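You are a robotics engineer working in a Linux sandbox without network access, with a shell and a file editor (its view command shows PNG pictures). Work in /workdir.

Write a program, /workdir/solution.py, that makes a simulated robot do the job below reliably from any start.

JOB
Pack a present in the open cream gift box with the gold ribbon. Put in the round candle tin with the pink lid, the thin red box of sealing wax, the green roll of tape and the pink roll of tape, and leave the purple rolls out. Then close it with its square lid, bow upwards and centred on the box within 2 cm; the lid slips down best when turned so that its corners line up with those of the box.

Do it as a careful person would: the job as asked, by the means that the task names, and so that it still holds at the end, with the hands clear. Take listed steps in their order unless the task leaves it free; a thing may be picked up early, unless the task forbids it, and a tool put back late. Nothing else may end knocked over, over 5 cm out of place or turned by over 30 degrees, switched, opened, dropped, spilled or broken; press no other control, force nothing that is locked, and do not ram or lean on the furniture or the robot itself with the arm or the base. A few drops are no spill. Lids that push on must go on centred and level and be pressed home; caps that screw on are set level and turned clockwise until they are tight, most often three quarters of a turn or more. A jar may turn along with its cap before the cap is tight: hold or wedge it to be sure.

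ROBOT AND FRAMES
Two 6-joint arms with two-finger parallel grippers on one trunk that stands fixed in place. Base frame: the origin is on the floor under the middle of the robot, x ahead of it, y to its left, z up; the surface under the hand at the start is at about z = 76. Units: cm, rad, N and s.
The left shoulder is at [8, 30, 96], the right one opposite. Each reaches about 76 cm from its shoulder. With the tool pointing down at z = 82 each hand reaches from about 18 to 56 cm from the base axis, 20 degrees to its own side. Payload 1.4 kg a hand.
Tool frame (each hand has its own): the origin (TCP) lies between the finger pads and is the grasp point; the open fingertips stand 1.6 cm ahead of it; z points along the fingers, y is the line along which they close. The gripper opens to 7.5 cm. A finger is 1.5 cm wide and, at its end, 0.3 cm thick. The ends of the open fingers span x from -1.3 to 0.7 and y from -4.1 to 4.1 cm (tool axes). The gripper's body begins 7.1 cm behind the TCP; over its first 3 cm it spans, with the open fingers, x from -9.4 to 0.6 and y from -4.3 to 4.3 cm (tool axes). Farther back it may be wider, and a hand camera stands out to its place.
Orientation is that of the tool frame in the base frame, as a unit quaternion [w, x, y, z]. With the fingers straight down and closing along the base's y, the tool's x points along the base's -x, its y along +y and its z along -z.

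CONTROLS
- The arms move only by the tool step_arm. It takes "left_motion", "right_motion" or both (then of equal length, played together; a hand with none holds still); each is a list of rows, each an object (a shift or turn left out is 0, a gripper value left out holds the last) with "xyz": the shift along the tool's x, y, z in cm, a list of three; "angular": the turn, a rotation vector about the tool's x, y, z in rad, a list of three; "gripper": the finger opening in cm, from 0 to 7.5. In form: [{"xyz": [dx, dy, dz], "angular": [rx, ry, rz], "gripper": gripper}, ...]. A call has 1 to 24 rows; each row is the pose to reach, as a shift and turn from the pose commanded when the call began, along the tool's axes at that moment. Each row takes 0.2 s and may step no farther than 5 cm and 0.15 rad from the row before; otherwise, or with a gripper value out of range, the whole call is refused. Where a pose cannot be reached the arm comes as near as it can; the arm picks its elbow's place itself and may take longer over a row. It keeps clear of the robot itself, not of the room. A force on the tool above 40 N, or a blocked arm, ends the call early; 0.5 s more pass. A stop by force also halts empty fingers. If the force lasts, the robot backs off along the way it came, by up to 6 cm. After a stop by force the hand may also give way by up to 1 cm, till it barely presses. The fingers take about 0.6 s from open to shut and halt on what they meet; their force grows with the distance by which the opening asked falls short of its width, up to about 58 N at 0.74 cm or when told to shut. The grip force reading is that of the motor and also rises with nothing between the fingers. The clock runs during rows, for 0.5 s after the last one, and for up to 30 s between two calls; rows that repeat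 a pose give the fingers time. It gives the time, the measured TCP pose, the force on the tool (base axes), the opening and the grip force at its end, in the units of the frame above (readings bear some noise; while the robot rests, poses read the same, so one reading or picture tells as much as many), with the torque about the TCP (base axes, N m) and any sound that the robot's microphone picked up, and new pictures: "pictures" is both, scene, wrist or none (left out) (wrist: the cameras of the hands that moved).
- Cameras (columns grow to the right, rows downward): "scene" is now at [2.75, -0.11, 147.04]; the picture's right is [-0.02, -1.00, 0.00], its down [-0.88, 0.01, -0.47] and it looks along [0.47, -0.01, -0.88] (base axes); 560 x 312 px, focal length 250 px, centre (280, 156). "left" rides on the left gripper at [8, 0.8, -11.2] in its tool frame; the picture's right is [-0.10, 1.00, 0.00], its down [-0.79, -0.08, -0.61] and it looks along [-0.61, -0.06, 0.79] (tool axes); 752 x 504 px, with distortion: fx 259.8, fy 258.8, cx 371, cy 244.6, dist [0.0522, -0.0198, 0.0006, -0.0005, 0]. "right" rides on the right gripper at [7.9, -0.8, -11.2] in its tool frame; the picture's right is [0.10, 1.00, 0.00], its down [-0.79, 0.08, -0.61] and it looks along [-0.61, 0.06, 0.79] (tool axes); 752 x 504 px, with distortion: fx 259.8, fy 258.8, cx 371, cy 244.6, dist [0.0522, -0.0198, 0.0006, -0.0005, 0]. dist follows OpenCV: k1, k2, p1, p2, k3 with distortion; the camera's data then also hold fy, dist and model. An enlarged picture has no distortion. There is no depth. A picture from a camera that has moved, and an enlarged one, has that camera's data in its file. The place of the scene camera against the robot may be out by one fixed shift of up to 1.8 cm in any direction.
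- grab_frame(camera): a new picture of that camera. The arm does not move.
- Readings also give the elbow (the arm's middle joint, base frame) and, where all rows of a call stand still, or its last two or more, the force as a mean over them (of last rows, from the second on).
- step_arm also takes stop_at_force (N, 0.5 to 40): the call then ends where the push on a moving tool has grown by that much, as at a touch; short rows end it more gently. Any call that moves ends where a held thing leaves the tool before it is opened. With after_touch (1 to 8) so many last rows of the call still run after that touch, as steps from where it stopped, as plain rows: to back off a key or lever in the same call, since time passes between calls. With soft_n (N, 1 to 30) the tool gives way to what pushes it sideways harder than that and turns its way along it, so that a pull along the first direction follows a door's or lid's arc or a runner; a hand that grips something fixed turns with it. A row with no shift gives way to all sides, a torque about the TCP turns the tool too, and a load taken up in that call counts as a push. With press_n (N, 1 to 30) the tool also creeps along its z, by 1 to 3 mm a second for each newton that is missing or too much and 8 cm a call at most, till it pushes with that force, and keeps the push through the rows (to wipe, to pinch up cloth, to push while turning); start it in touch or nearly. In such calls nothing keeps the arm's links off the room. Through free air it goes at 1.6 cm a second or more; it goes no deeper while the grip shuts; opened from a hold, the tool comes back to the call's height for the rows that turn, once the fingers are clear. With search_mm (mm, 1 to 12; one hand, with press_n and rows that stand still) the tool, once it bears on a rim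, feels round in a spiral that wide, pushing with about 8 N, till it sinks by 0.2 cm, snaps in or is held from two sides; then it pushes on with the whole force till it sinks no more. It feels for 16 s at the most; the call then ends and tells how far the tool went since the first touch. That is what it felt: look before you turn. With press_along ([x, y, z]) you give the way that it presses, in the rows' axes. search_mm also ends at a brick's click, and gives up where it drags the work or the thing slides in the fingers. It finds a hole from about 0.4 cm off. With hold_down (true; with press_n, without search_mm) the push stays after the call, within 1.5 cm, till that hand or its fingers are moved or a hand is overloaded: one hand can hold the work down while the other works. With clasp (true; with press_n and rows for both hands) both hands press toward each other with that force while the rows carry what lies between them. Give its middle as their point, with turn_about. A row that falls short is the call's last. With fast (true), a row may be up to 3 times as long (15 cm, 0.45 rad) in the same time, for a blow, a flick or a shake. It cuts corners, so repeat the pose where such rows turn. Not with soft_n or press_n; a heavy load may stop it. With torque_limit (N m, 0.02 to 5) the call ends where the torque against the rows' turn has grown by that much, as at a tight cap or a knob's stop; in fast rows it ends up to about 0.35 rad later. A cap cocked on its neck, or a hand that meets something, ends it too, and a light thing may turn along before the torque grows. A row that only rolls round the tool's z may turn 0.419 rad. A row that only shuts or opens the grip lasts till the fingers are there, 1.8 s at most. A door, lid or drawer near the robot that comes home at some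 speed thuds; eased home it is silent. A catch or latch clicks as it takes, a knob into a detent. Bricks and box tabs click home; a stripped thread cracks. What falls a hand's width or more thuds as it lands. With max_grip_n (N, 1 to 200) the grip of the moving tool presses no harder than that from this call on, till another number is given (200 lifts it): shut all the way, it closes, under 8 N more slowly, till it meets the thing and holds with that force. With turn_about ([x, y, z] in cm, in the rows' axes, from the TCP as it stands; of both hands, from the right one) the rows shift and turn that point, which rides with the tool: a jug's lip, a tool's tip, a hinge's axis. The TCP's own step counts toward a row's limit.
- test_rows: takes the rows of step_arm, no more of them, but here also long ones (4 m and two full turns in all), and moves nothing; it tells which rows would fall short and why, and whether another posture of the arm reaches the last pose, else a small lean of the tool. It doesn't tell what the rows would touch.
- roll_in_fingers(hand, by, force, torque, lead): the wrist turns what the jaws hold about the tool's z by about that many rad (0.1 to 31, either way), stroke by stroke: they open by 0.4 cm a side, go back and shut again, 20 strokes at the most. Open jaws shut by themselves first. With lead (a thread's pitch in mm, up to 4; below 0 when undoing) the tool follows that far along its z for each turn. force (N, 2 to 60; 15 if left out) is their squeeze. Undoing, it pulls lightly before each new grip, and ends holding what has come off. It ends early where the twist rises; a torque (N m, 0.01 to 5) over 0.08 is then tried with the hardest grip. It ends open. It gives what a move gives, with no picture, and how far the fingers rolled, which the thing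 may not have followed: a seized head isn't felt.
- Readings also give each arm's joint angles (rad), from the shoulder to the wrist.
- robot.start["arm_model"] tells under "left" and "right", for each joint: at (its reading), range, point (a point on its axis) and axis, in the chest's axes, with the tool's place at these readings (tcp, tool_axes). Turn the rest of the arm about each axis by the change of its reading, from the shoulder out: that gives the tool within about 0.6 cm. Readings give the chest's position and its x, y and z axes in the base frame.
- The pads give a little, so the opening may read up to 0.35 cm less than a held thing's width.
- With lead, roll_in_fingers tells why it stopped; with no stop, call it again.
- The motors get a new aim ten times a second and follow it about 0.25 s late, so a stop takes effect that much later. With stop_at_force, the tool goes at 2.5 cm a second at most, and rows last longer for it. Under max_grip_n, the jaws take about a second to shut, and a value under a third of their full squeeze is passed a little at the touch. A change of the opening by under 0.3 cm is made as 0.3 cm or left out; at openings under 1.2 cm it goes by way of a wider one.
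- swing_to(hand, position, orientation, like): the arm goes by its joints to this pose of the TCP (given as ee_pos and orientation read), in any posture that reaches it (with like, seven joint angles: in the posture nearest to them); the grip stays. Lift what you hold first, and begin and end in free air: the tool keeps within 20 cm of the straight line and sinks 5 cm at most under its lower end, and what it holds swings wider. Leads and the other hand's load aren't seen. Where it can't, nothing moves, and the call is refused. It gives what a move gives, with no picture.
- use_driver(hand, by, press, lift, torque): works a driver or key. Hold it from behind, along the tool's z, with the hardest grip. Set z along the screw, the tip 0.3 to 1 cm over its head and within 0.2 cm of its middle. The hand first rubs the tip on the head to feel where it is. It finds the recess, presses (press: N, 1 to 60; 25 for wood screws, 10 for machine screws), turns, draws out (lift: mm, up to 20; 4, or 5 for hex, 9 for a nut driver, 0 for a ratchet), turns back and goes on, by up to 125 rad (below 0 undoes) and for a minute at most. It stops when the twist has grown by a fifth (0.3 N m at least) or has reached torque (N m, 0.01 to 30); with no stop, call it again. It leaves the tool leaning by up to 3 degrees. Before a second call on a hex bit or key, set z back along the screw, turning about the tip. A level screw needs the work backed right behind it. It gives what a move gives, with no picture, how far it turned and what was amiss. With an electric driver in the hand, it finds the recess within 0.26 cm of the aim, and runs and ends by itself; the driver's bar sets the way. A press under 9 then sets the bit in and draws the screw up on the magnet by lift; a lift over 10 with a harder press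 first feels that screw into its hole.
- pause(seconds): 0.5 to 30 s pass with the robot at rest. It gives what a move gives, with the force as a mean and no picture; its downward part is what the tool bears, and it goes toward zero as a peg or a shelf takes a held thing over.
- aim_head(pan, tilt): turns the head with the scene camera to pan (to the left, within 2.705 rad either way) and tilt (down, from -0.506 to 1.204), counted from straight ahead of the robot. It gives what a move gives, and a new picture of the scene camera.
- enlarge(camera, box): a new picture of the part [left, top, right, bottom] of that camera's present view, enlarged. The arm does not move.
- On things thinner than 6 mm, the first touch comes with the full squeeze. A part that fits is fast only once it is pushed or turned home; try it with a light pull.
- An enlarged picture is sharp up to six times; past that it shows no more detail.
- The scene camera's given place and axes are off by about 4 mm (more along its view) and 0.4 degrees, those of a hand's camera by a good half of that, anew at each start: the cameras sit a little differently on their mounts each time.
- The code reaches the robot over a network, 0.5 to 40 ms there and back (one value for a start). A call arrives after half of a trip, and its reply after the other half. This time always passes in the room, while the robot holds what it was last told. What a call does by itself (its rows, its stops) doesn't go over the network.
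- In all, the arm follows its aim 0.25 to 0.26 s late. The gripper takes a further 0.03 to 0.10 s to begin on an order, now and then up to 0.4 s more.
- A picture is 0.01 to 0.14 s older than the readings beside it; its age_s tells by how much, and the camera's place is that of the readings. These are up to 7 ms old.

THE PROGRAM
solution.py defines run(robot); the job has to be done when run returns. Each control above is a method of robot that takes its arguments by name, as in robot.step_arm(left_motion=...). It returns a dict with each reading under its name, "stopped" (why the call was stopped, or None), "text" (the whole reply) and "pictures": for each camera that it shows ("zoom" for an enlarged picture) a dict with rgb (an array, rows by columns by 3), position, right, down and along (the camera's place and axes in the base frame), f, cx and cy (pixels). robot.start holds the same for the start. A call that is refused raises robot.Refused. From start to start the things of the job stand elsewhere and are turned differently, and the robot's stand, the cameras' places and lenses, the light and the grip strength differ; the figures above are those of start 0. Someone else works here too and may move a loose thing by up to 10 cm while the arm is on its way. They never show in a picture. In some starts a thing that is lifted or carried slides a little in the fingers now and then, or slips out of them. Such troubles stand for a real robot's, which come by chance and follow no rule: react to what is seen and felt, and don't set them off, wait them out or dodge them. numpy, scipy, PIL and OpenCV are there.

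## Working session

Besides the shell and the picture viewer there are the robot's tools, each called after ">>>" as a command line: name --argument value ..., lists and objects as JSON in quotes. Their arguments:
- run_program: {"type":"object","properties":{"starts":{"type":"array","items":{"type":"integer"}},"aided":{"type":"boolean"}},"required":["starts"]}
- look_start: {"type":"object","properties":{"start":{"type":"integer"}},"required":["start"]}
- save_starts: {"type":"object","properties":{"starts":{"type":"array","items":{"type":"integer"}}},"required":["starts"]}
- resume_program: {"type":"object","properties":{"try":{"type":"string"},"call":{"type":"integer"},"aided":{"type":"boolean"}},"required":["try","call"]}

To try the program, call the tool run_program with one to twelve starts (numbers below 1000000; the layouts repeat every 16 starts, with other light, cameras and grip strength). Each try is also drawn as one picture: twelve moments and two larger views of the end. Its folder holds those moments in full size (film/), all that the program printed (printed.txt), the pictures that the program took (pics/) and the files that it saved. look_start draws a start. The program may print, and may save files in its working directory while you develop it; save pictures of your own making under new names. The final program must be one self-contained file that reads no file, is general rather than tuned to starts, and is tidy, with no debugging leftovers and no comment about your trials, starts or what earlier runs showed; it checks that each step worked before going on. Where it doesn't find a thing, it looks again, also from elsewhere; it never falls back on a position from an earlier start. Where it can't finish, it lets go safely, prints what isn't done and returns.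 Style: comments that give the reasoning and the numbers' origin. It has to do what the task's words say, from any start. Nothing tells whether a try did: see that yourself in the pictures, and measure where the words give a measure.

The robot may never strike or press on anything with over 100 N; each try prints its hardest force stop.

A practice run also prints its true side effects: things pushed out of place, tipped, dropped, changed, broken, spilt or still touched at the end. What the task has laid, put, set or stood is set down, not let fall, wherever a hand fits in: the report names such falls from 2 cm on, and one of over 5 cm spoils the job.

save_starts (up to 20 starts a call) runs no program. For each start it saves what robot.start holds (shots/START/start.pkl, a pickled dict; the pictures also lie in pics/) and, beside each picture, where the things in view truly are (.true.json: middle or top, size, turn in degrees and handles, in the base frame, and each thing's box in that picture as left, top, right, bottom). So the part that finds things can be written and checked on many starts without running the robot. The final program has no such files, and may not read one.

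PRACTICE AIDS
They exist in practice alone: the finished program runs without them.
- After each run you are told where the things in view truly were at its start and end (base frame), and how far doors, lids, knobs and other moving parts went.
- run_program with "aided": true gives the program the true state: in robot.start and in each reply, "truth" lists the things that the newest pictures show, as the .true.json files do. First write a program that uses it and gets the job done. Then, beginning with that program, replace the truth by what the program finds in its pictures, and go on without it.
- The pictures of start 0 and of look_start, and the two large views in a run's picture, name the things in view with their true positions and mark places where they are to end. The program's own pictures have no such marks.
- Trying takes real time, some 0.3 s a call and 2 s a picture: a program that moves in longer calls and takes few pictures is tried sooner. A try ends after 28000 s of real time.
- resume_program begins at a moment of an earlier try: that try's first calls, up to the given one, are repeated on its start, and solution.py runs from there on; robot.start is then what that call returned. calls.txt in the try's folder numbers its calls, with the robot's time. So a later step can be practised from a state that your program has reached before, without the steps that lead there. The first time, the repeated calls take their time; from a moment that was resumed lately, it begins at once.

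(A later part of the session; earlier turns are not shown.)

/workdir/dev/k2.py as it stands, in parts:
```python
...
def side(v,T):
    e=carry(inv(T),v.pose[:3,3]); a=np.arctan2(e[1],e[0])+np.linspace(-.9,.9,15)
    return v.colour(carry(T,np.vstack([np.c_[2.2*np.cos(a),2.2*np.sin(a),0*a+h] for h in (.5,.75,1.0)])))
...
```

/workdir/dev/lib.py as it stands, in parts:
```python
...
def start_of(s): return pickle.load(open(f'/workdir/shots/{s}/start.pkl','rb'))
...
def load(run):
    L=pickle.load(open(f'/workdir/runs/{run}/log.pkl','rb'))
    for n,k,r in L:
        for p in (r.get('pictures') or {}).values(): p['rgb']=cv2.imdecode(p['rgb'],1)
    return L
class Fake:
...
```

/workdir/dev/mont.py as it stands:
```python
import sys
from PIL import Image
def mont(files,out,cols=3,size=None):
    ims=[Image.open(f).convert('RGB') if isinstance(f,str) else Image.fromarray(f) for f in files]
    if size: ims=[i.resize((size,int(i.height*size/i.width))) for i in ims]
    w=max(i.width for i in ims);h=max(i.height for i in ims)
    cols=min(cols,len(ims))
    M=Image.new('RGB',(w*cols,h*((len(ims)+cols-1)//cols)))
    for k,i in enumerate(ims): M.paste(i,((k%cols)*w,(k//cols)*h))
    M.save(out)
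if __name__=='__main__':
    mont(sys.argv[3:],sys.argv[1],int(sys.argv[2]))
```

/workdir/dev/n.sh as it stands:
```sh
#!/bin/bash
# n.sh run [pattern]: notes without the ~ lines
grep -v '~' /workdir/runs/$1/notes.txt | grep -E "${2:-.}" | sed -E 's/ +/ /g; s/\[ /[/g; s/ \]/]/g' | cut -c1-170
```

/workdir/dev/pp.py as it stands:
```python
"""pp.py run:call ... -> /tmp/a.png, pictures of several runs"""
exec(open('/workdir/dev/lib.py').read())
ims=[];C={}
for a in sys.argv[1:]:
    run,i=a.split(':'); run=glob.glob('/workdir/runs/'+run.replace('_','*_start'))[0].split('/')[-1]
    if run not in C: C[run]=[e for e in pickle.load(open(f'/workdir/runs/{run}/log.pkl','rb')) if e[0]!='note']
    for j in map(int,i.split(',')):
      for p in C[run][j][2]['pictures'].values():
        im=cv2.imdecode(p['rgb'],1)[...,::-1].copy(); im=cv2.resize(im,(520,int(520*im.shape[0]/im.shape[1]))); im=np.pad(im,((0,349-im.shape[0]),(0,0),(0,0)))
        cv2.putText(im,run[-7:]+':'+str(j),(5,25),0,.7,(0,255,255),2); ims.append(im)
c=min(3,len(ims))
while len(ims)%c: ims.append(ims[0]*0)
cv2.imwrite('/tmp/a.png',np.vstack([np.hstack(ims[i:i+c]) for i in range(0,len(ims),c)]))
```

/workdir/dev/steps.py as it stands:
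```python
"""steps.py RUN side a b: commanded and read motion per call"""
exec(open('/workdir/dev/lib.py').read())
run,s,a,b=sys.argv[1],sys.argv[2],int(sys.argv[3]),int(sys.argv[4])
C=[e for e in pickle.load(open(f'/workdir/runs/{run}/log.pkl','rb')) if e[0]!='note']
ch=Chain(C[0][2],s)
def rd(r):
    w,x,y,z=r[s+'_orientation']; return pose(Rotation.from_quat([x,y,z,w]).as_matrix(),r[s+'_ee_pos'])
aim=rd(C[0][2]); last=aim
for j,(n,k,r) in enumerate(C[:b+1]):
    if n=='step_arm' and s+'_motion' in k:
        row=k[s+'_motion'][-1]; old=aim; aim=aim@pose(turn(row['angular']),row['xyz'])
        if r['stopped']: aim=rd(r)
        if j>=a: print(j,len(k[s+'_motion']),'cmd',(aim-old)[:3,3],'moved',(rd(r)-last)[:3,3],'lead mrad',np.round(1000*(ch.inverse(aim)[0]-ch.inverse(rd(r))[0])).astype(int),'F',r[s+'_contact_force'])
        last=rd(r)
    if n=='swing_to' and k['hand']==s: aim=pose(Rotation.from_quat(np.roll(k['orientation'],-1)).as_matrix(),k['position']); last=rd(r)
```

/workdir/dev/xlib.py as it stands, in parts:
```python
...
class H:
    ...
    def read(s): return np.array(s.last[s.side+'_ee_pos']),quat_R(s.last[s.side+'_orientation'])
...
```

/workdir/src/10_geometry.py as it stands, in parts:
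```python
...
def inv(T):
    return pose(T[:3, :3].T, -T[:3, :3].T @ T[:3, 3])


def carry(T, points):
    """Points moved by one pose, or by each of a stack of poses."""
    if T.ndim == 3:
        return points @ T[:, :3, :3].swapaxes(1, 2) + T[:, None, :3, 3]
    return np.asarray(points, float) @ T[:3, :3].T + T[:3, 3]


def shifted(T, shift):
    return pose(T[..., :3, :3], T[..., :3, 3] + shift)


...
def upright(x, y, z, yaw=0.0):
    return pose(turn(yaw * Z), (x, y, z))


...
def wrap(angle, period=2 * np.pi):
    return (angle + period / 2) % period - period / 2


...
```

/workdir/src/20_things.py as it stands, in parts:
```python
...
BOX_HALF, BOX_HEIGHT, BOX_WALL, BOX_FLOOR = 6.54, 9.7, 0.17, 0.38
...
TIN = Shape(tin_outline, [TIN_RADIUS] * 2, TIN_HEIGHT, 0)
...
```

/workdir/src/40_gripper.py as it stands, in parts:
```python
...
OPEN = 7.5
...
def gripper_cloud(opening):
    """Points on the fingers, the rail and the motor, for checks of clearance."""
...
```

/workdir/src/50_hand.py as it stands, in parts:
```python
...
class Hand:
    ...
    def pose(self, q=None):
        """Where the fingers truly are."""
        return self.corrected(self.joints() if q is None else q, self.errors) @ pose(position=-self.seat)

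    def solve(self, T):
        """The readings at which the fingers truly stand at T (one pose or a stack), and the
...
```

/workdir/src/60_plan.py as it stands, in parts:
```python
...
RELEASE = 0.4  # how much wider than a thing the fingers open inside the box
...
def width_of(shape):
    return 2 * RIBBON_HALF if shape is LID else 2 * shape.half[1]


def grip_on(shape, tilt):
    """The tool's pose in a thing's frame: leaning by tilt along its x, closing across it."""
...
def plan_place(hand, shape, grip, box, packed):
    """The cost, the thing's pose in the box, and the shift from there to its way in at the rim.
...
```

View /workdir/runs/021_start102/film.png

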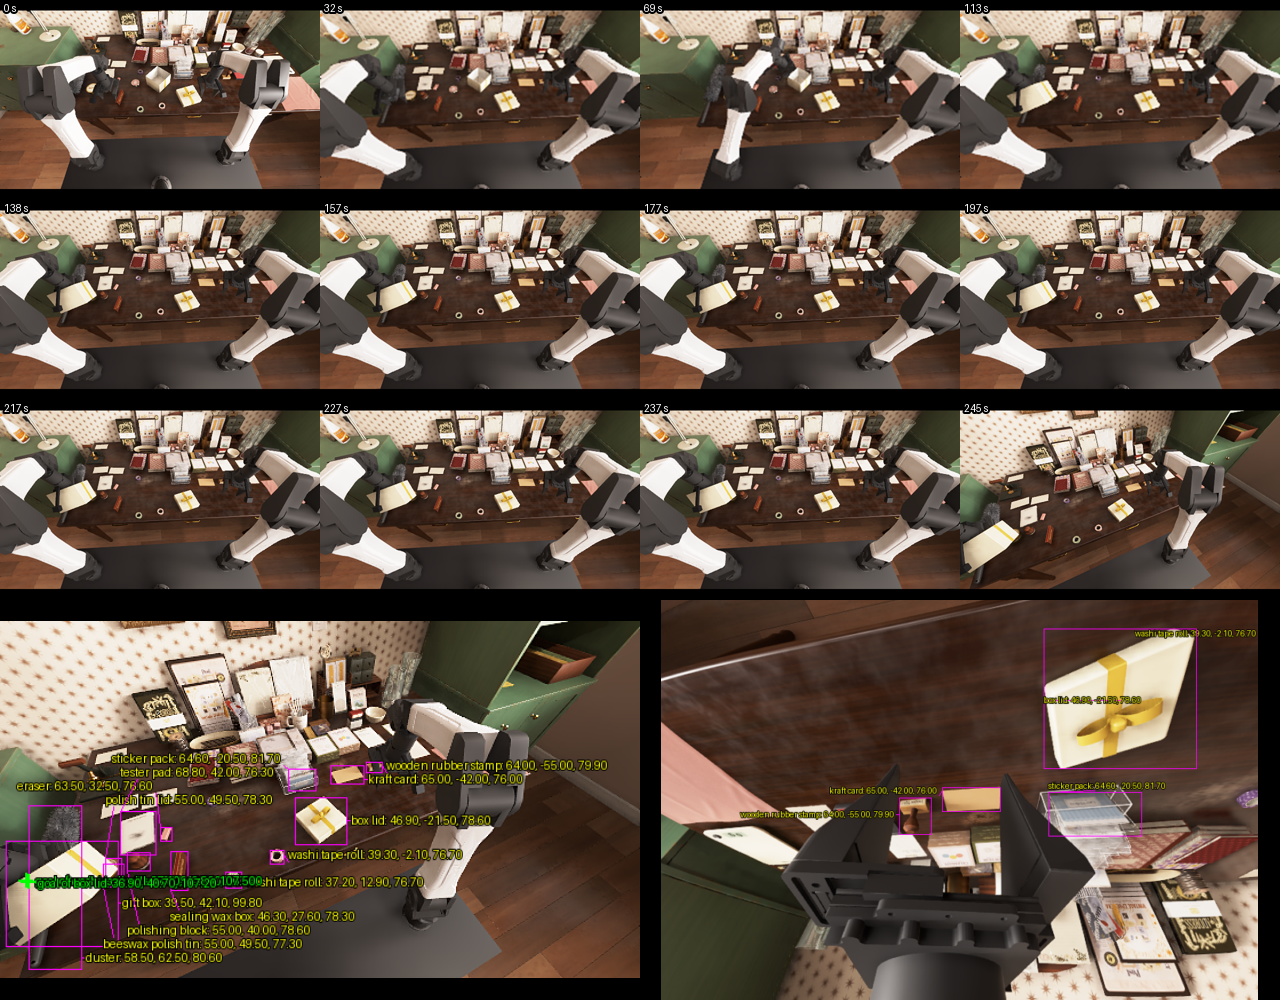

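```bash
cd /workdir && python3 dev/steps.py 021_start102 left 72 85 | cut -c1-150; python3 - <<'E'
exec(open('/workdir/dev/lib.py').read())
L=[e for e in load('021_start102') if e[0]!='note']
for j in range(70,87):
    n,k,r=L[j]
    print(j,n,r.get('left_opening'),r.get('left_finger_force'),r.get('left_ee_pos'),r.get('left_joint angles'),[(t['name'][:8],t['centre'],t['yaw'],t.get('tilt')) for t in r.get('truth') or [] if t['name'] in('gift box','rose tin lid')])
E
python3 dev/pp.py 021_102:66,71,85
```

```text
72 1 cmd [0.02 0.08 0.57] moved [-0.01  0.02  0.2 ] lead mrad [  1 -15  -1 -13  -2   0] F [0.9, 1.0, -1.7]
73 6 cmd [ 0.07 -0.39 -5.36] moved [ 0.34 -0.35 -3.55] lead mrad [  5  12   0 -15   5   5] F [-10.3, 5.3, 0.7]
74 5 cmd [ 0.27 -0.49 -2.82] moved [-0.01 -0.4  -3.46] lead mrad [  4   9  -8 -22   5   5] F [-8.2, 4.7, 1.0]
75 3 cmd [ 0.17 -0.13 -2.  ] moved [ 0.22 -0.23 -2.01] lead mrad [  2   8  -9 -16   1   6] F [-11.2, 6.1, 0.9]
76 1 cmd [ 0.1  -0.03 -1.  ] moved [ 0.16 -0.1  -0.7 ] lead mrad [  2  15 -15 -10  -1   1] F [2.2, -0.7, -0.4]
77 3 cmd [0. 0. 0.] moved [ 0.    0.02 -0.05] lead mrad [  2  10  -6 -18   0   2] F [-5.7, 3.7, 2.1]
78 1 cmd [-0.05  0.09  1.87] moved [-0.18  0.02  0.23] lead mrad [  2 -25   6  -4   7  -7] F [14.8, -8.6, -4.8]
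79 3 cmd [-0.22  0.38  2.52] moved [-0.53  0.41  1.87] lead mrad [ -1 -25  -8  -5  -1  -9] F [-1.1, 0.4, -2.5]
80 5 cmd [0.22 0.36 4.11] moved [0.09 0.44 3.48] lead mrad [ -2 -38   6 -30  -3  -8] F [-0.4, 0.0, -4.1]
81 5 cmd [-0.43  0.38  4.2 ] moved [-0.25  0.23  4.56] lead mrad [ -2 -19 -27   0  -1  -3] F [0.5, -0.7, -2.9]
82 22 cmd [-28.02  44.26   6.  ] moved [-27.35  44.12   7.93] lead mrad [ -4 -16   2   1  -6   2] F [-0.8, -0.8, -2.0]
70 step_arm 6.59 16.1 [66.89, -1.72, 88.31] [0.48, 1.18, 0.0, 0.639, 0.374, 1.513, -0.202] [('gift box', [65.5, -2.6, 80.8], 139.0, 0), ('rose tin', [67.9, -2.7, 88.2], -148.0, 13)]
71 grab_frame None None None None [('gift box', [65.5, -2.6, 80.8], 139.0, 0), ('rose tin', [67.9, -2.7, 88.2], -148.0, 13)]
72 step_arm 6.59 16.5 [66.88, -1.7, 88.51] [0.478, 1.182, 0.0, 0.628, 0.387, 1.511, -0.208] [('gift box', [65.5, -2.6, 80.8], 139.0, 0), ('rose tin', [67.9, -2.7, 88.4], -148.0, 13)]
73 step_arm 6.59 15.7 [67.22, -2.05, 84.96] [0.482, 1.232, 0.0, 0.672, 0.286, 1.513, -0.206] [('gift box', [65.5, -2.6, 80.8], 139.0, 0), ('rose tin', [68.3, -2.9, 85.0], -148.0, 13)]
74 step_arm 6.59 16.0 [67.21, -2.45, 81.5] [0.489, 1.304, 0.0, 0.658, 0.241, 1.522, -0.201] [('gift box', [65.5, -2.6, 80.8], 139.0, 0), ('rose tin', [68.3, -3.3, 81.5], -148.0, 13)]
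75 step_arm 6.59 16.1 [67.43, -2.68, 79.49] [0.49, 1.358, 0.0, 0.63, 0.208, 1.522, -0.201] [('gift box', [65.5, -2.7, 80.8], 139.0, 0), ('rose tin', [68.5, -3.6, 79.5], -148.0, 13)]
76 step_arm 6.59 15.9 [67.59, -2.78, 78.79] [0.489, 1.384, 0.0, 0.609, 0.199, 1.517, -0.195] [('gift box', [65.6, -2.8, 80.8], 138.0, 0), ('rose tin', [68.7, -3.7, 78.7], -148.0, 13)]
77 step_arm 6.89 0.1 [67.59, -2.76, 78.74] [0.489, 1.386, 0.0, 0.609, 0.199, 1.517, -0.195] [('gift box', [65.5, -2.9, 80.9], 138.0, 1), ('rose tin', [68.8, -3.5, 77.9], -148.0, 1)]
78 step_arm 6.89 0.1 [67.41, -2.74, 78.97] [0.49, 1.37, 0.0, 0.628, 0.199, 1.524, -0.197] [('gift box', [65.3, -2.8, 81.0], 138.0, 1), ('rose tin', [68.6, -3.4, 78.0], -148.0, 1)]
79 step_arm 6.89 0.1 [66.88, -2.33, 80.84] [0.489, 1.3, 0.0, 0.681, 0.236, 1.522, -0.201] [('gift box', [64.8, -2.4, 82.9], 138.0, 1), ('rose tin', [68.0, -3.1, 79.9], -148.0, 1)]
80 step_arm 6.89 0.0 [66.97, -1.89, 84.32] [0.482, 1.243, 0.0, 0.66, 0.309, 1.517, -0.208] [('gift box', [64.7, -2.3, 86.4], 138.0, 2), ('rose tin', [67.9, -3.0, 83.3], -148.0, 2)]
81 step_arm 6.91 0.1 [66.72, -1.66, 88.88] [0.48, 1.164, 0.0, 0.646, 0.386, 1.51, -0.211] [('gift box', [64.5, -2.0, 90.9], 138.0, 1), ('rose tin', [67.7, -2.7, 87.9], -149.0, 1)]
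82 step_arm 6.94 0.0 [39.37, 42.46, 96.81] [-0.377, 0.283, 0.0, 1.534, 1.101, 1.515, -0.054] [('gift box', [39.5, 41.8, 99.7], -171.0, 41), ('rose tin', [39.5, 42.7, 95.3], -85.0, 41)]
83 step_arm 6.97 0.0 [39.36, 42.46, 96.82] [-0.377, 0.281, 0.0, 1.534, 1.101, 1.515, -0.052] [('gift box', [39.5, 41.8, 99.7], -171.0, 41), ('rose tin', [39.5, 42.7, 95.3], -85.0, 41)]
84 step_arm 6.97 0.1 [39.36, 42.47, 96.82] [-0.377, 0.281, 0.0, 1.534, 1.101, 1.515, -0.052] [('gift box', [39.5, 41.8, 99.7], -171.0, 41), ('rose tin', [39.5, 42.7, 95.3], -85.0, 41)]
85 grab_frame None None None None [('gift box', [39.5, 41.8, 99.7], -171.0, 41), ('rose tin', [39.5, 42.7, 95.3], -85.0, 41)]
86 pause 6.97 0.1 [39.36, 42.47, 96.83] [-0.377, 0.281, 0.0, 1.534, 1.101, 1.515, -0.052] [('gift box', [39.5, 41.8, 99.7], -171.0, 41), ('rose tin', [39.6, 42.7, 95.3], -85.0, 41)]
```

View /tmp/a.png

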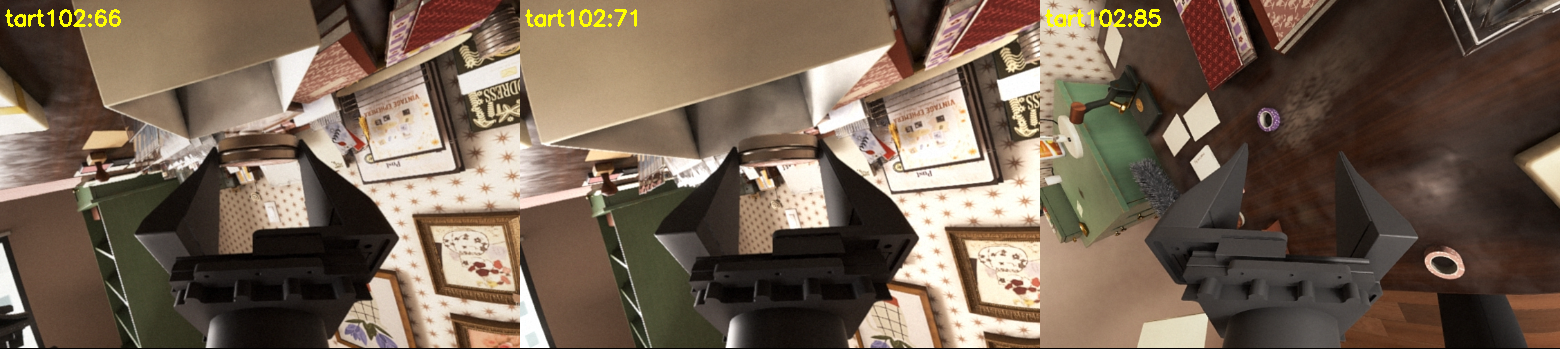

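```bash
cd /workdir && cat > dev/span.py <<'E'
"""span.py NNN..: play of the opened gripper between the walls at the tin's release"""
exec(open('/workdir/dev/lib.py').read())
for a in sys.argv[1:]:
 for d in sorted(glob.glob('/workdir/runs/'+a+'*')):
    try: L=pickle.load(open(d+'/log.pkl','rb'))
    except: continue
    st=L[0][2]
    for p in st['pictures'].values(): p['rgb']=cv2.imdecode(p['rgb'],1)
    H={s:Hand(Fake(st),s) for s in ('left','right')}; i=-1; box=None; tin=False
    for n,k,r in L:
        if n=='note':
            if 'calib' in k: s=k['calib'][0]; H[s].errors,H[s].seat=k['calib'][1:]
            if 'spot' in k and k['spot'][0]=='gift box': box=k['spot'][1]
            if 'hold' in k: tin=k['hold'][0]=='candle tin' and k['hold'][1]
            continue
        i+=1
        if n=='step_arm' and tin and k.get(tin+'_motion',[{}])[0].get('gripper',0)>6.8 and box is not None:
            h=H[tin]; h.reply=r; T=inv(box)@h.pose(); P=carry(T,gripper_cloud(7.1)); P=P[P[:,2]<BOX_HEIGHT+.2]
            inner=BOX_HALF-BOX_WALL; g=np.r_[inner-P[:,:2].max(0),inner+P[:,:2].min(0)]
            print(d[-12:],tin,'open',r[tin+'_opening'],'play',g[:2]+g[2:],'gaps',g,'tilt %.0f yaw %.0f roll %.0f'%(np.degrees(np.arccos(-T[2,2])),np.degrees(wrap(np.arctan2(T[1,1],T[0,1]),np.pi/2)),np.degrees(T[2,1])),'at',T[:2,3]); tin=False
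E
python3 dev/span.py 020 021
```

```text
/020_start10 left open 7.11 play [0.82 2.88] gaps [0.09 1.07 0.73 1.81] tilt 43 yaw 10 roll 12 at [ 1.96 -1.17]
/020_start11 left open 7.1 play [3.25 0.77] gaps [1.   0.46 2.25 0.31] tilt 43 yaw 12 roll 11 at [-1.13 -1.76]
/020_start12 left open 7.11 play [0.81 3.57] gaps [0.41 2.96 0.4  0.6 ] tilt 33 yaw 8 roll 13 at [ 1.6  -1.12]
/020_start13 left open 7.08 play [0.72 2.79] gaps [0.35 2.08 0.37 0.71] tilt 40 yaw -13 roll -12 at [-1.78 -1.49]
/020_start14 left open 7.16 play [0.77 3.23] gaps [0.43 1.46 0.34 1.77] tilt 38 yaw -9 roll -10 at [-1.48 -0.74]
/020_start15 left open 7.07 play [0.73 3.85] gaps [0.35 0.32 0.38 3.53] tilt 24 yaw 6 roll 12 at [1.42 2.8 ]
/020_start17 left open 7.14 play [0.71 3.34] gaps [0.38 0.36 0.33 2.99] tilt 43 yaw -8 roll -7 at [-1.15 -0.95]
/020_start19 right open 7.07 play [0.87 3.1 ] gaps [0.62 2.24 0.25 0.86] tilt 39 yaw 10 roll 14 at [ 1.64 -1.42]
/020_start20 left open 7.06 play [0.85 3.07] gaps [0.45 2.19 0.4  0.88] tilt 38 yaw 10 roll 13 at [ 1.77 -1.25]
/020_start21 left open 7.07 play [3.81 0.8 ] gaps [2.49 0.45 1.31 0.35] tilt 43 yaw -10 roll -11 at [ 1.14 -1.64]
/020_start25 left open 7.12 play [2.75 0.86] gaps [1.23 0.32 1.53 0.54] tilt 42 yaw 11 roll 13 at [-1.12 -1.68]
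021_start100 left open 7.14 play [0.87 3.16] gaps [0.62 2.47 0.25 0.7 ] tilt 37 yaw 10 roll 14 at [ 1.61 -1.37]
021_start101 left open 7.11 play [3.18 0.81] gaps [2.4  0.47 0.77 0.34] tilt 49 yaw -13 roll -12 at [ 1.57 -1.92]
021_start102 left open 6.89 play [0.07 3.13] gaps [ 0.16  0.11 -0.09  3.01] tilt 55 yaw 3 roll 11 at [ 1.19 -1.57]
021_start103 left open 7.11 play [2.49 0.83] gaps [0.38 0.43 2.11 0.4 ] tilt 45 yaw 10 roll 11 at [-1.14 -1.66]
021_start104 left open 7.1 play [3.7 0.8] gaps [3.29 0.45 0.41 0.35] tilt 32 yaw 7 roll 12 at [-1.34 -1.55]
021_start105 left open 7.1 play [3.23 0.8 ] gaps [1.78 0.35 1.44 0.45] tilt 39 yaw 9 roll 11 at [-1.13 -1.47]
021_start106 left open 7.11 play [0.87 3.12] gaps [0.45 1.8  0.42 1.32] tilt 41 yaw 11 roll 13 at [ 1.81 -1.26]
021_start107 left open 7.07 play [2.8  0.73] gaps [1.69 0.28 1.11 0.45] tilt 40 yaw 13 roll 12 at [-1.14 -1.72]
021_start108 left open 7.1 play [0.83 3.52] gaps [0.47 2.76 0.36 0.76] tilt 35 yaw 8 roll 13 at [ 1.58 -1.19]
/021_start11 left open 7.07 play [0.74 4.22] gaps [0.37 3.16 0.37 1.06] tilt 34 yaw -9 roll -11 at [-1.48 -1.59]
/021_start13 left open 7.1 play [0.76 3.82] gaps [0.4  1.83 0.36 1.99] tilt 40 yaw -9 roll -10 at [-1.47 -1.32]
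/021_start24 left open 7.09 play [0.77 3.58] gaps [0.26 2.49 0.51 1.09] tilt 34 yaw -6 roll -10 at [-1.18 -1.09]
```

```bash
cd /workdir && cat > dev/far.py <<'E'
exec(open('/workdir/dev/lib.py').read())
st=start_of(6); H=[Hand(Fake(st),s) for s in ('left','right')]
inner=BOX_HALF-BOX_WALL
def info(h,shape,tilt,box,packed):
    g=grip_on(shape,np.radians(tilt)); c,fr,en=plan_place(h,shape,g,box,packed); T=fr@g
    P=carry(T,gripper_cloud(min(width_of(shape)+RELEASE,OPEN))); P=P[P[:,2]<BOX_HEIGHT+.2]; gp=np.r_[inner-P[:,:2].max(0),inner+P[:,:2].min(0)]
    return c,fr,'%s t%d cost %.2f ease %.2f %.2f play %s gaps %s tilt %.0f at %s'%(h.side[0],tilt,c,h.solve(box@T)[1],h.solve(box@shifted(T,en))[1],gp[:2]+gp[2:],gp,np.degrees(np.arccos(-T[2,2])),fr[:3,3])
if __name__=='__main__':
  for x,y,a in [(64.72,-3.1,49),(65,-3,20),(65,-3,0),(68,0,45),(69,0,15)]:
    box=upright(x,y,76,np.radians(a)); print(x,y,a)
    for h in H:
        for tilt in (30,40,50,60): print('  ',info(h,TIN,tilt,box,[])[2])
E
python3 dev/far.py
```

```text
64.72 -3.1 49
   l t30 cost 2.48 ease 0.04 0.40 play [0.6  4.47] gaps [ 0.09 -1.22  0.51  5.69] tilt 46 at [ 1.68 -0.38  2.61]
   l t40 cost 0.76 ease 0.49 0.45 play [0.2  3.17] gaps [0.14 0.05 0.06 3.11] tilt 55 at [ 1.69 -3.02  1.82]
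   l t50 cost 0.65 ease 0.26 0.49 play [0.05 3.06] gaps [ 0.15  0.13 -0.1   2.93] tilt 54 at [ 1.98 -2.93  1.24]
   l t60 cost 0.65 ease 0.31 0.29 play [0.35 3.51] gaps [0.18 0.14 0.17 3.37] tilt 54 at [ 0.9  -2.7   1.03]
   r t30 cost 0.54 ease 0.23 0.35 play [3.55 0.73] gaps [3.22 0.34 0.33 0.39] tilt 44 at [ 2.01 -1.67  1.62]
   r t40 cost 0.38 ease 0.60 1.01 play [3.34 0.78] gaps [3.1  0.53 0.25 0.25] tilt 47 at [ 1.92 -2.61  1.54]
   r t50 cost 0.17 ease 0.86 0.98 play [3.27 0.48] gaps [3.04 0.27 0.23 0.22] tilt 49 at [ 2.43 -2.17  1.15]
   r t60 cost 0.18 ease 0.80 1.08 play [3.42 0.65] gaps [2.78 0.34 0.64 0.32] tilt 50 at [ 2.44 -2.6   1.72]
65 -3 20
   l t30 cost 2.96 ease 0.02 0.22 play [0.68 3.97] gaps [ 1.2  -1.08 -0.53  5.05] tilt 46 at [1.77 0.36 2.47]
   l t40 cost 1.40 ease 0.08 0.12 play [0.38 1.9 ] gaps [ 0.12 -0.76  0.26  2.66] tilt 55 at [ 2.98 -2.37  2.46]
   l t50 cost 1.26 ease 0.12 0.23 play [0.39 1.92] gaps [ 0.03 -0.66  0.36  2.58] tilt 56 at [ 3.02 -2.51  2.42]
   l t60 cost 1.26 ease 0.01 0.45 play [0.08 2.53] gaps [ 0.19 -0.13 -0.11  2.66] tilt 58 at [ 2.23 -3.02  1.45]
   r t30 cost 0.70 ease 0.42 0.82 play [4.58 0.67] gaps [4.22 0.33 0.36 0.34] tilt 44 at [1.51 1.15 2.4 ]
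   r t40 cost 0.34 ease 0.65 1.09 play [3.3  0.61] gaps [2.82 0.32 0.48 0.29] tilt 51 at [2.77 2.34 2.1 ]
   r t50 cost 0.39 ease 1.06 0.70 play [3.67 0.54] gaps [3.35 0.16 0.32 0.37] tilt 51 at [2.7  0.85 0.69]
   r t60 cost 0.44 ease 0.51 0.60 play [3.36 0.7 ] gaps [3.07 0.29 0.3  0.41] tilt 48 at [2.45 1.55 1.76]
65 -3 0
   l t30 cost 3.48 ease 0.18 0.16 play [3.21 0.83] gaps [ 5.4  -0.98 -2.19  1.82] tilt 44 at [-0.7  -0.98  1.73]
   l t40 cost 1.25 ease 0.09 0.22 play [2.73 0.54] gaps [ 3.03 -0.04 -0.3   0.58] tilt 53 at [ 2.62 -2.04  2.23]
   l t50 cost 0.89 ease 0.03 0.20 play [2.53 0.59] gaps [ 2.76  0.39 -0.23  0.2 ] tilt 54 at [ 2.7  -2.61  2.37]
   l t60 cost 0.89 ease 0.23 0.51 play [2.27 0.52] gaps [ 2.65  0.35 -0.38  0.17] tilt 56 at [ 2.63 -2.77  2.43]
   r t30 cost 0.55 ease 0.32 0.76 play [3.81 0.8 ] gaps [3.37 0.35 0.43 0.45] tilt 45 at [1.8  2.07 2.14]
   r t40 cost 0.27 ease 0.59 0.75 play [3.5  0.53] gaps [3.26 0.24 0.24 0.29] tilt 48 at [2.43 2.15 1.37]
   r t50 cost 0.29 ease 0.69 0.59 play [3.34 0.55] gaps [3.13 0.19 0.21 0.35] tilt 49 at [2.53 1.8  0.95]
   r t60 cost 0.31 ease 0.76 0.53 play [3.17 0.66] gaps [2.89 0.3  0.28 0.36] tilt 50 at [2.03 2.64 1.73]
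68 0 45
   l t30 cost 4.10 ease -1.27 -1.31 play [0.63 3.89] gaps [0.33 0.35 0.3  3.55] tilt 46 at [ 2.42 -1.72  2.24]
   l t40 cost 2.31 ease 0.01 0.25 play [0.64 2.11] gaps [ 0.1  -1.45  0.54  3.57] tilt 55 at [ 2.85 -1.78  2.58]
   l t50 cost 1.30 ease 0.02 0.18 play [0.11 3.03] gaps [-0.03 -0.05  0.14  3.08] tilt 58 at [ 1.87 -3.02  2.14]
   l t60 cost 1.15 ease 0.07 0.03 play [-0.13  3.08] gaps [ 0.14 -0.02 -0.27  3.1 ] tilt 58 at [ 1.47 -2.98  1.25]
   r t30 cost 3.85 ease 0.02 0.36 play [3.62 0.77] gaps [ 6.04 -0.66 -2.41  1.43] tilt 46 at [-1.2  -1.51  2.28]
   r t40 cost 1.98 ease 0.02 0.00 play [3.4 0.1] gaps [ 3.67 -0.41 -0.27  0.51] tilt 55 at [ 2.62 -0.96  2.18]
   r t50 cost 1.29 ease 0.13 0.24 play [ 3.19 -0.01] gaps [ 3.24  0.03 -0.05 -0.04] tilt 58 at [ 3.02 -1.54  2.24]
   r t60 cost 1.25 ease 0.10 0.39 play [2.92 0.12] gaps [ 3.    0.12 -0.08  0.  ] tilt 58 at [ 2.99 -1.92  1.92]
69 0 15
   l t30 cost 5.08 ease -2.14 -2.05 play [0.57 3.78] gaps [0.28 0.95 0.28 2.82] tilt 46 at [ 2.72 -1.64  2.71]
   l t40 cost 4.26 ease -1.27 -1.08 play [0.45 1.9 ] gaps [ 0.13 -0.5   0.32  2.39] tilt 55 at [ 2.94 -2.72  2.63]
   l t50 cost 2.62 ease 0.07 0.57 play [ 0.05 -0.17] gaps [ 0.83 -0.77 -0.78  0.6 ] tilt 64 at [ 3.02 -3.02  1.68]
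   l t60 cost 2.43 ease 0.30 0.22 play [-0.26  0.28] gaps [ 0.53 -0.8  -0.79  1.08] tilt 67 at [ 3.02 -3.02  1.27]
   r t30 cost 4.68 ease -1.59 -1.30 play [4.06 0.51] gaps [ 4.1   0.17 -0.04  0.34] tilt 46 at [1.46 2.35 2.45]
   r t40 cost 3.49 ease 0.07 0.35 play [3.17 0.67] gaps [ 5.14  1.25 -1.97 -0.58] tilt 53 at [ 0.96 -0.64  2.31]
   r t50 cost 2.10 ease 0.15 0.06 play [2.74 0.15] gaps [ 3.16  0.39 -0.42 -0.23] tilt 61 at [3.02 1.13 1.66]
   r t60 cost 1.76 ease 0.00 0.09 play [2.75 0.02] gaps [ 3.04  0.52 -0.29 -0.5 ] tilt 60 at [3.   1.03 1.23]
```

```bash
cd /workdir && dev/n.sh 021_start108 'SETBACK|lid|MISSING|gift' | tail -n +10 | head -44 | cut -c1-150; n=$(grep -n 'lid seated' runs/021_start108/notes.txt | head -1 | cut -d: -f1); tail -n +$n runs/021_start108/notes.txt | head -24 | cut -c1-120
```

```text
[105] spot gift box [44.33 -5.76 76.12] [0.04 0.11 -0.05] 0.13 [0.91] [0.6]
[119] spot gift box [44.28 -5.93 76.] [-0.05 -0.16 -0.12] 0.18 [0.99] [0.94]
[132] spot gift box [44.33 -6.02 75.96] [0.05 -0.09 -0.04] 0.12 [0.91] [0.62]
[135] spot gift box [44.16 -6.2 75.99] [-0.17 -0.18 0.03] 0.26 [0.9] [0.48]
[153] spot gift box [44.29 -5.94 76.07] [0.14 0.26 0.07] 0.32 [0.99] [0.89]
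[166] spot gift box [44.34 -5.91 75.84] [0.05 0.03 -0.22] 0.07 [0.75] [0.61]
[169] spot gift box [44.21 -6.12 75.94] [-0.13 -0.22 0.09] 0.28 [0.94] [0.55]
[182] spot gift box [44.32 -5.96 76.06] [0.11 0.17 0.12] 0.2 [1.] [0.89]
[182] PACK lid right 10. -0.07
[184] spot gift box [44.47 -5.79 76.06] [0.14 0.17 -0.01] 0.23 [1.] [0.87]
[186] spot lid [34.55 -28.46 76.02] [-0.11 -0.06 0.02] 11.06 [0.98] [0.94]
[186] SETBACK the lid has been moved
[192] survey gift box [44.38 -5.91] 0.42 [0.99]
[192] survey lid [34.66 -28.39] -109.56 [1.]
[192] PACK lid right 20. -0.
[194] spot gift box [44.46 -5.9 76.02] [0.08 0.01 0.02] 0.1 [0.99] [0.92]
[196] spot lid [34.51 -28.53 76.03] [-0.15 -0.15 0.03] 0.22 [0.98] [0.86]
[198] spot lid [34.48 -28.46 76.03] [-0.03 0.08 -0.] 0.09 [0.95] [0.91]
[202] shut lid 1.66 17.1
[212] lid step [0.04 0.18 -0.07]
[215] lid step [-0.01 -0.13 -0.13]
[218] lid step [-0.23 -0.07 -0.03]
[220] lid sunk [-0.54 -0.27 -0.09 -0.01 0.03 0.02]
[222] lid seated [0.41 0.34 0.36]
[248] MISSING gift box
[248] MISSING lid
[248] SETBACK the gift box isn't to be seen
[270] MISSING gift box
[270] MISSING lid
[270] SETBACK the gift box isn't to be seen
[293] MISSING gift box
[293] MISSING lid
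[293] SETBACK the gift box isn't to be seen
[313] MISSING gift box
[313] MISSING lid
[313] SETBACK the gift box isn't to be seen
[336] MISSING gift box
[336] MISSING lid
[336] SETBACK the gift box isn't to be seen
[358] MISSING gift box
[358] MISSING lid
[358] SETBACK the gift box isn't to be seen
[380] MISSING gift box
[380] MISSING lid
[222] lid seated [0.41 0.34 0.36]
[227]     ~sight lid [44.63 -5.33 83.34] 0.35 0.45 [0.81] [1.] None
[227]     ~sight lid [44.57 -5.32 83.37] 90.46 0.51 [0.63] [1.] None
[227]     ~sight lid [41.87 -5.35 83.27] 90.68 1.37 [0.57] [1.] None
[227]     ~sight lid [ 53.57 -13.28  84.29] 179.08 6.45 [0.46] [1.] None
[228]     ~sight gift box [45.16 -5.65 76.06] -2.39 0.03 [0.43] [1.] None
[228]     ~sight gift box [68.76  3.54 76.01] -0.74 0.02 [0.47] [0.77] None
[228]     ~sight gift box [66.13  3.56 76.02] -1.02 0.02 [0.45] [0.84] None
[228]     ~sight gift box [74.92  4.62 75.99] 12.05 0.01 [0.52] [0.62] None
[228]     ~sight gift box [75.43  3.04 76.  ] 75.41 0.01 [0.58] [0.58] None
[228]     ~sight gift box [45.01 -5.75 76.14] -0.43 0.13 [0.45] [1.] None
[228]     ~sight gift box [45.15 -5.65 76.09] -2.31 0.13 [0.45] [1.] None
[229]     ~sight gift box [77.24  3.48 75.9 ] 0.37 0.07 [0.69] [1.] None
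[229]     ~sight gift box [79.44  5.51 76.01] 25.92 0.06 [0.59] [1.] None
[229]     ~close gift box [75.2  3.2] [0.58] True None
[230]     ~sight gift box [77.2   3.49 75.92] 0.14 0.08 [0.66] [1.] None
[230]     ~sight gift box [79.39  5.58 76.02] 28.46 0.04 [0.6] [1.] None
[230]     ~close gift box [75.2  4.1] [0.52] True None
[230]     ~sight lid [57.56 48.78 75.99] 4.04 0.01 [0.54] [0.59] None
[230]     ~sight lid [58.83 48.85 76.01] 93.93 0.01 [0.52] [0.7] None
[230]     ~sight lid [74.8   3.53 75.94] 88.67 0.01 [0.59] [0.71] None
[230]     ~sight lid [74.64  3.55 75.96] -1.98 0.01 [0.73] [0.77] None
[230]     ~sight lid [ 59.32 -37.39  76.03] -1.64 0.04 [0.68] [1.] None
[231]     ~sight lid [77.6   3.36 76.03] 0.17 0.07 [0.66] [1.] None
```

```bash
cd /workdir && python3 dev/pp.py 021_108:226,227,228,186,7,171; grep -n 'sight lid' runs/021_start108/notes.txt | sed -n 1,22p | cut -c1-110;  grep -E '^\[(186|196)\]' runs/021_start108/notes.txt | cut -c1-110
```

```text
9:[6]     ~sight lid [ 34.68 -28.42  76.71] 70.39 0.09 [1.] [1.] None
10:[6]     ~sight lid [ 34.68 -28.44  76.67] 160.35 0.04 [0.8] [1.] gold
11:[6]     ~sight lid [58.93 48.87 76.66] 3.7 0.02 [0.59] [0.58] None
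12:[6]     ~sight lid [59.03 48.95 76.53] 93.63 0.02 [0.52] [0.67] None
13:[6]     ~sight lid [47.45  2.81 78.98] 2.74 0.04 [0.68] [1.] None
14:[7]     ~sight lid [ 34.62 -28.35  76.83] 70.38 0.2 [1.] [1.] None
15:[7]     ~sight lid [ 34.62 -28.36  76.82] 160.4 0.08 [0.79] [1.] gold
90:[14]     ~sight lid [ 34.67 -28.39  76.09] 70.43 0.05 [1.] [1.] None
91:[14]     ~sight lid [ 34.67 -28.4   76.09] 160.43 0.03 [0.79] [1.] gold
131:[29]     ~sight lid [ 34.71 -28.44  76.03] 70.44 0.02 [1.] [1.] None
132:[29]     ~sight lid [ 34.7  -28.45  76.02] 160.41 0.01 [0.81] [1.] gold
133:[29]     ~sight lid [58.83 48.85 76.02] 3.97 0. [0.59] [0.59] None
134:[29]     ~sight lid [58.84 48.85 76.01] 93.95 0. [0.51] [0.7] None
135:[29]     ~sight lid [49.02 -6.22 76.01] 0.32 0. [0.59] [1.] None
136:[29]     ~sight lid [ 34.7  -28.45  76.02] 160.42 0.01 [0.81] [1.] gold
137:[29]     ~sight lid [ 34.7  -28.45  76.02] 160.42 0.01 [0.81] [1.] gold
138:[30]     ~sight lid [ 34.66 -28.39  76.1 ] 70.44 0.05 [1.] [1.] None
139:[30]     ~sight lid [ 34.66 -28.39  76.09] 160.45 0.03 [0.79] [1.] gold
140:[30]     ~sight lid [ 34.66 -28.39  76.1 ] 160.45 0.03 [0.79] [1.] gold
141:[30]     ~sight lid [ 34.66 -28.39  76.1 ] 160.45 0.03 [0.79] [1.] gold
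577:[186]     ~sight lid [ 34.55 -28.46  76.02] 70.44 0.05 [0.98] [0.94] gold
578:[186]     ~sight lid [ 34.55 -28.46  76.02] 160.41 0.06 [0.78] [0.94] gold
[186]     ~sight lid [ 34.55 -28.46  76.02] 70.44 0.05 [0.98] [0.94] gold
[186]     ~sight lid [ 34.55 -28.46  76.02] 160.41 0.06 [0.78] [0.94] gold
[186]     ~sight lid [ 34.55 -28.46  76.02] 160.41 0.06 [0.78] [0.94] gold
[186]     ~sight lid [ 34.55 -28.46  76.02] 160.41 0.06 [0.78] [0.94] gold
[186]   spot lid [ 34.55 -28.46  76.02] [-0.11 -0.06  0.02] 11.06 [0.98] [0.94]
[186] SETBACK the lid has been moved
[196]     ~sight lid [ 34.51 -28.53  76.03] 70.36 0.15 [0.98] [0.86] gold
[196]     ~sight lid [ 34.51 -28.54  76.03] 160.32 0.15 [0.72] [0.86] gold
[196]     ~sight lid [ 34.51 -28.54  76.03] -109.64 0.15 [0.98] [0.86] gold
[196]     ~sight lid [ 34.51 -28.53  76.03] -109.63 0.15 [0.98] [0.86] gold
[196]   spot lid [ 34.51 -28.53  76.03] [-0.15 -0.15  0.03] 0.22 [0.98] [0.86]
```

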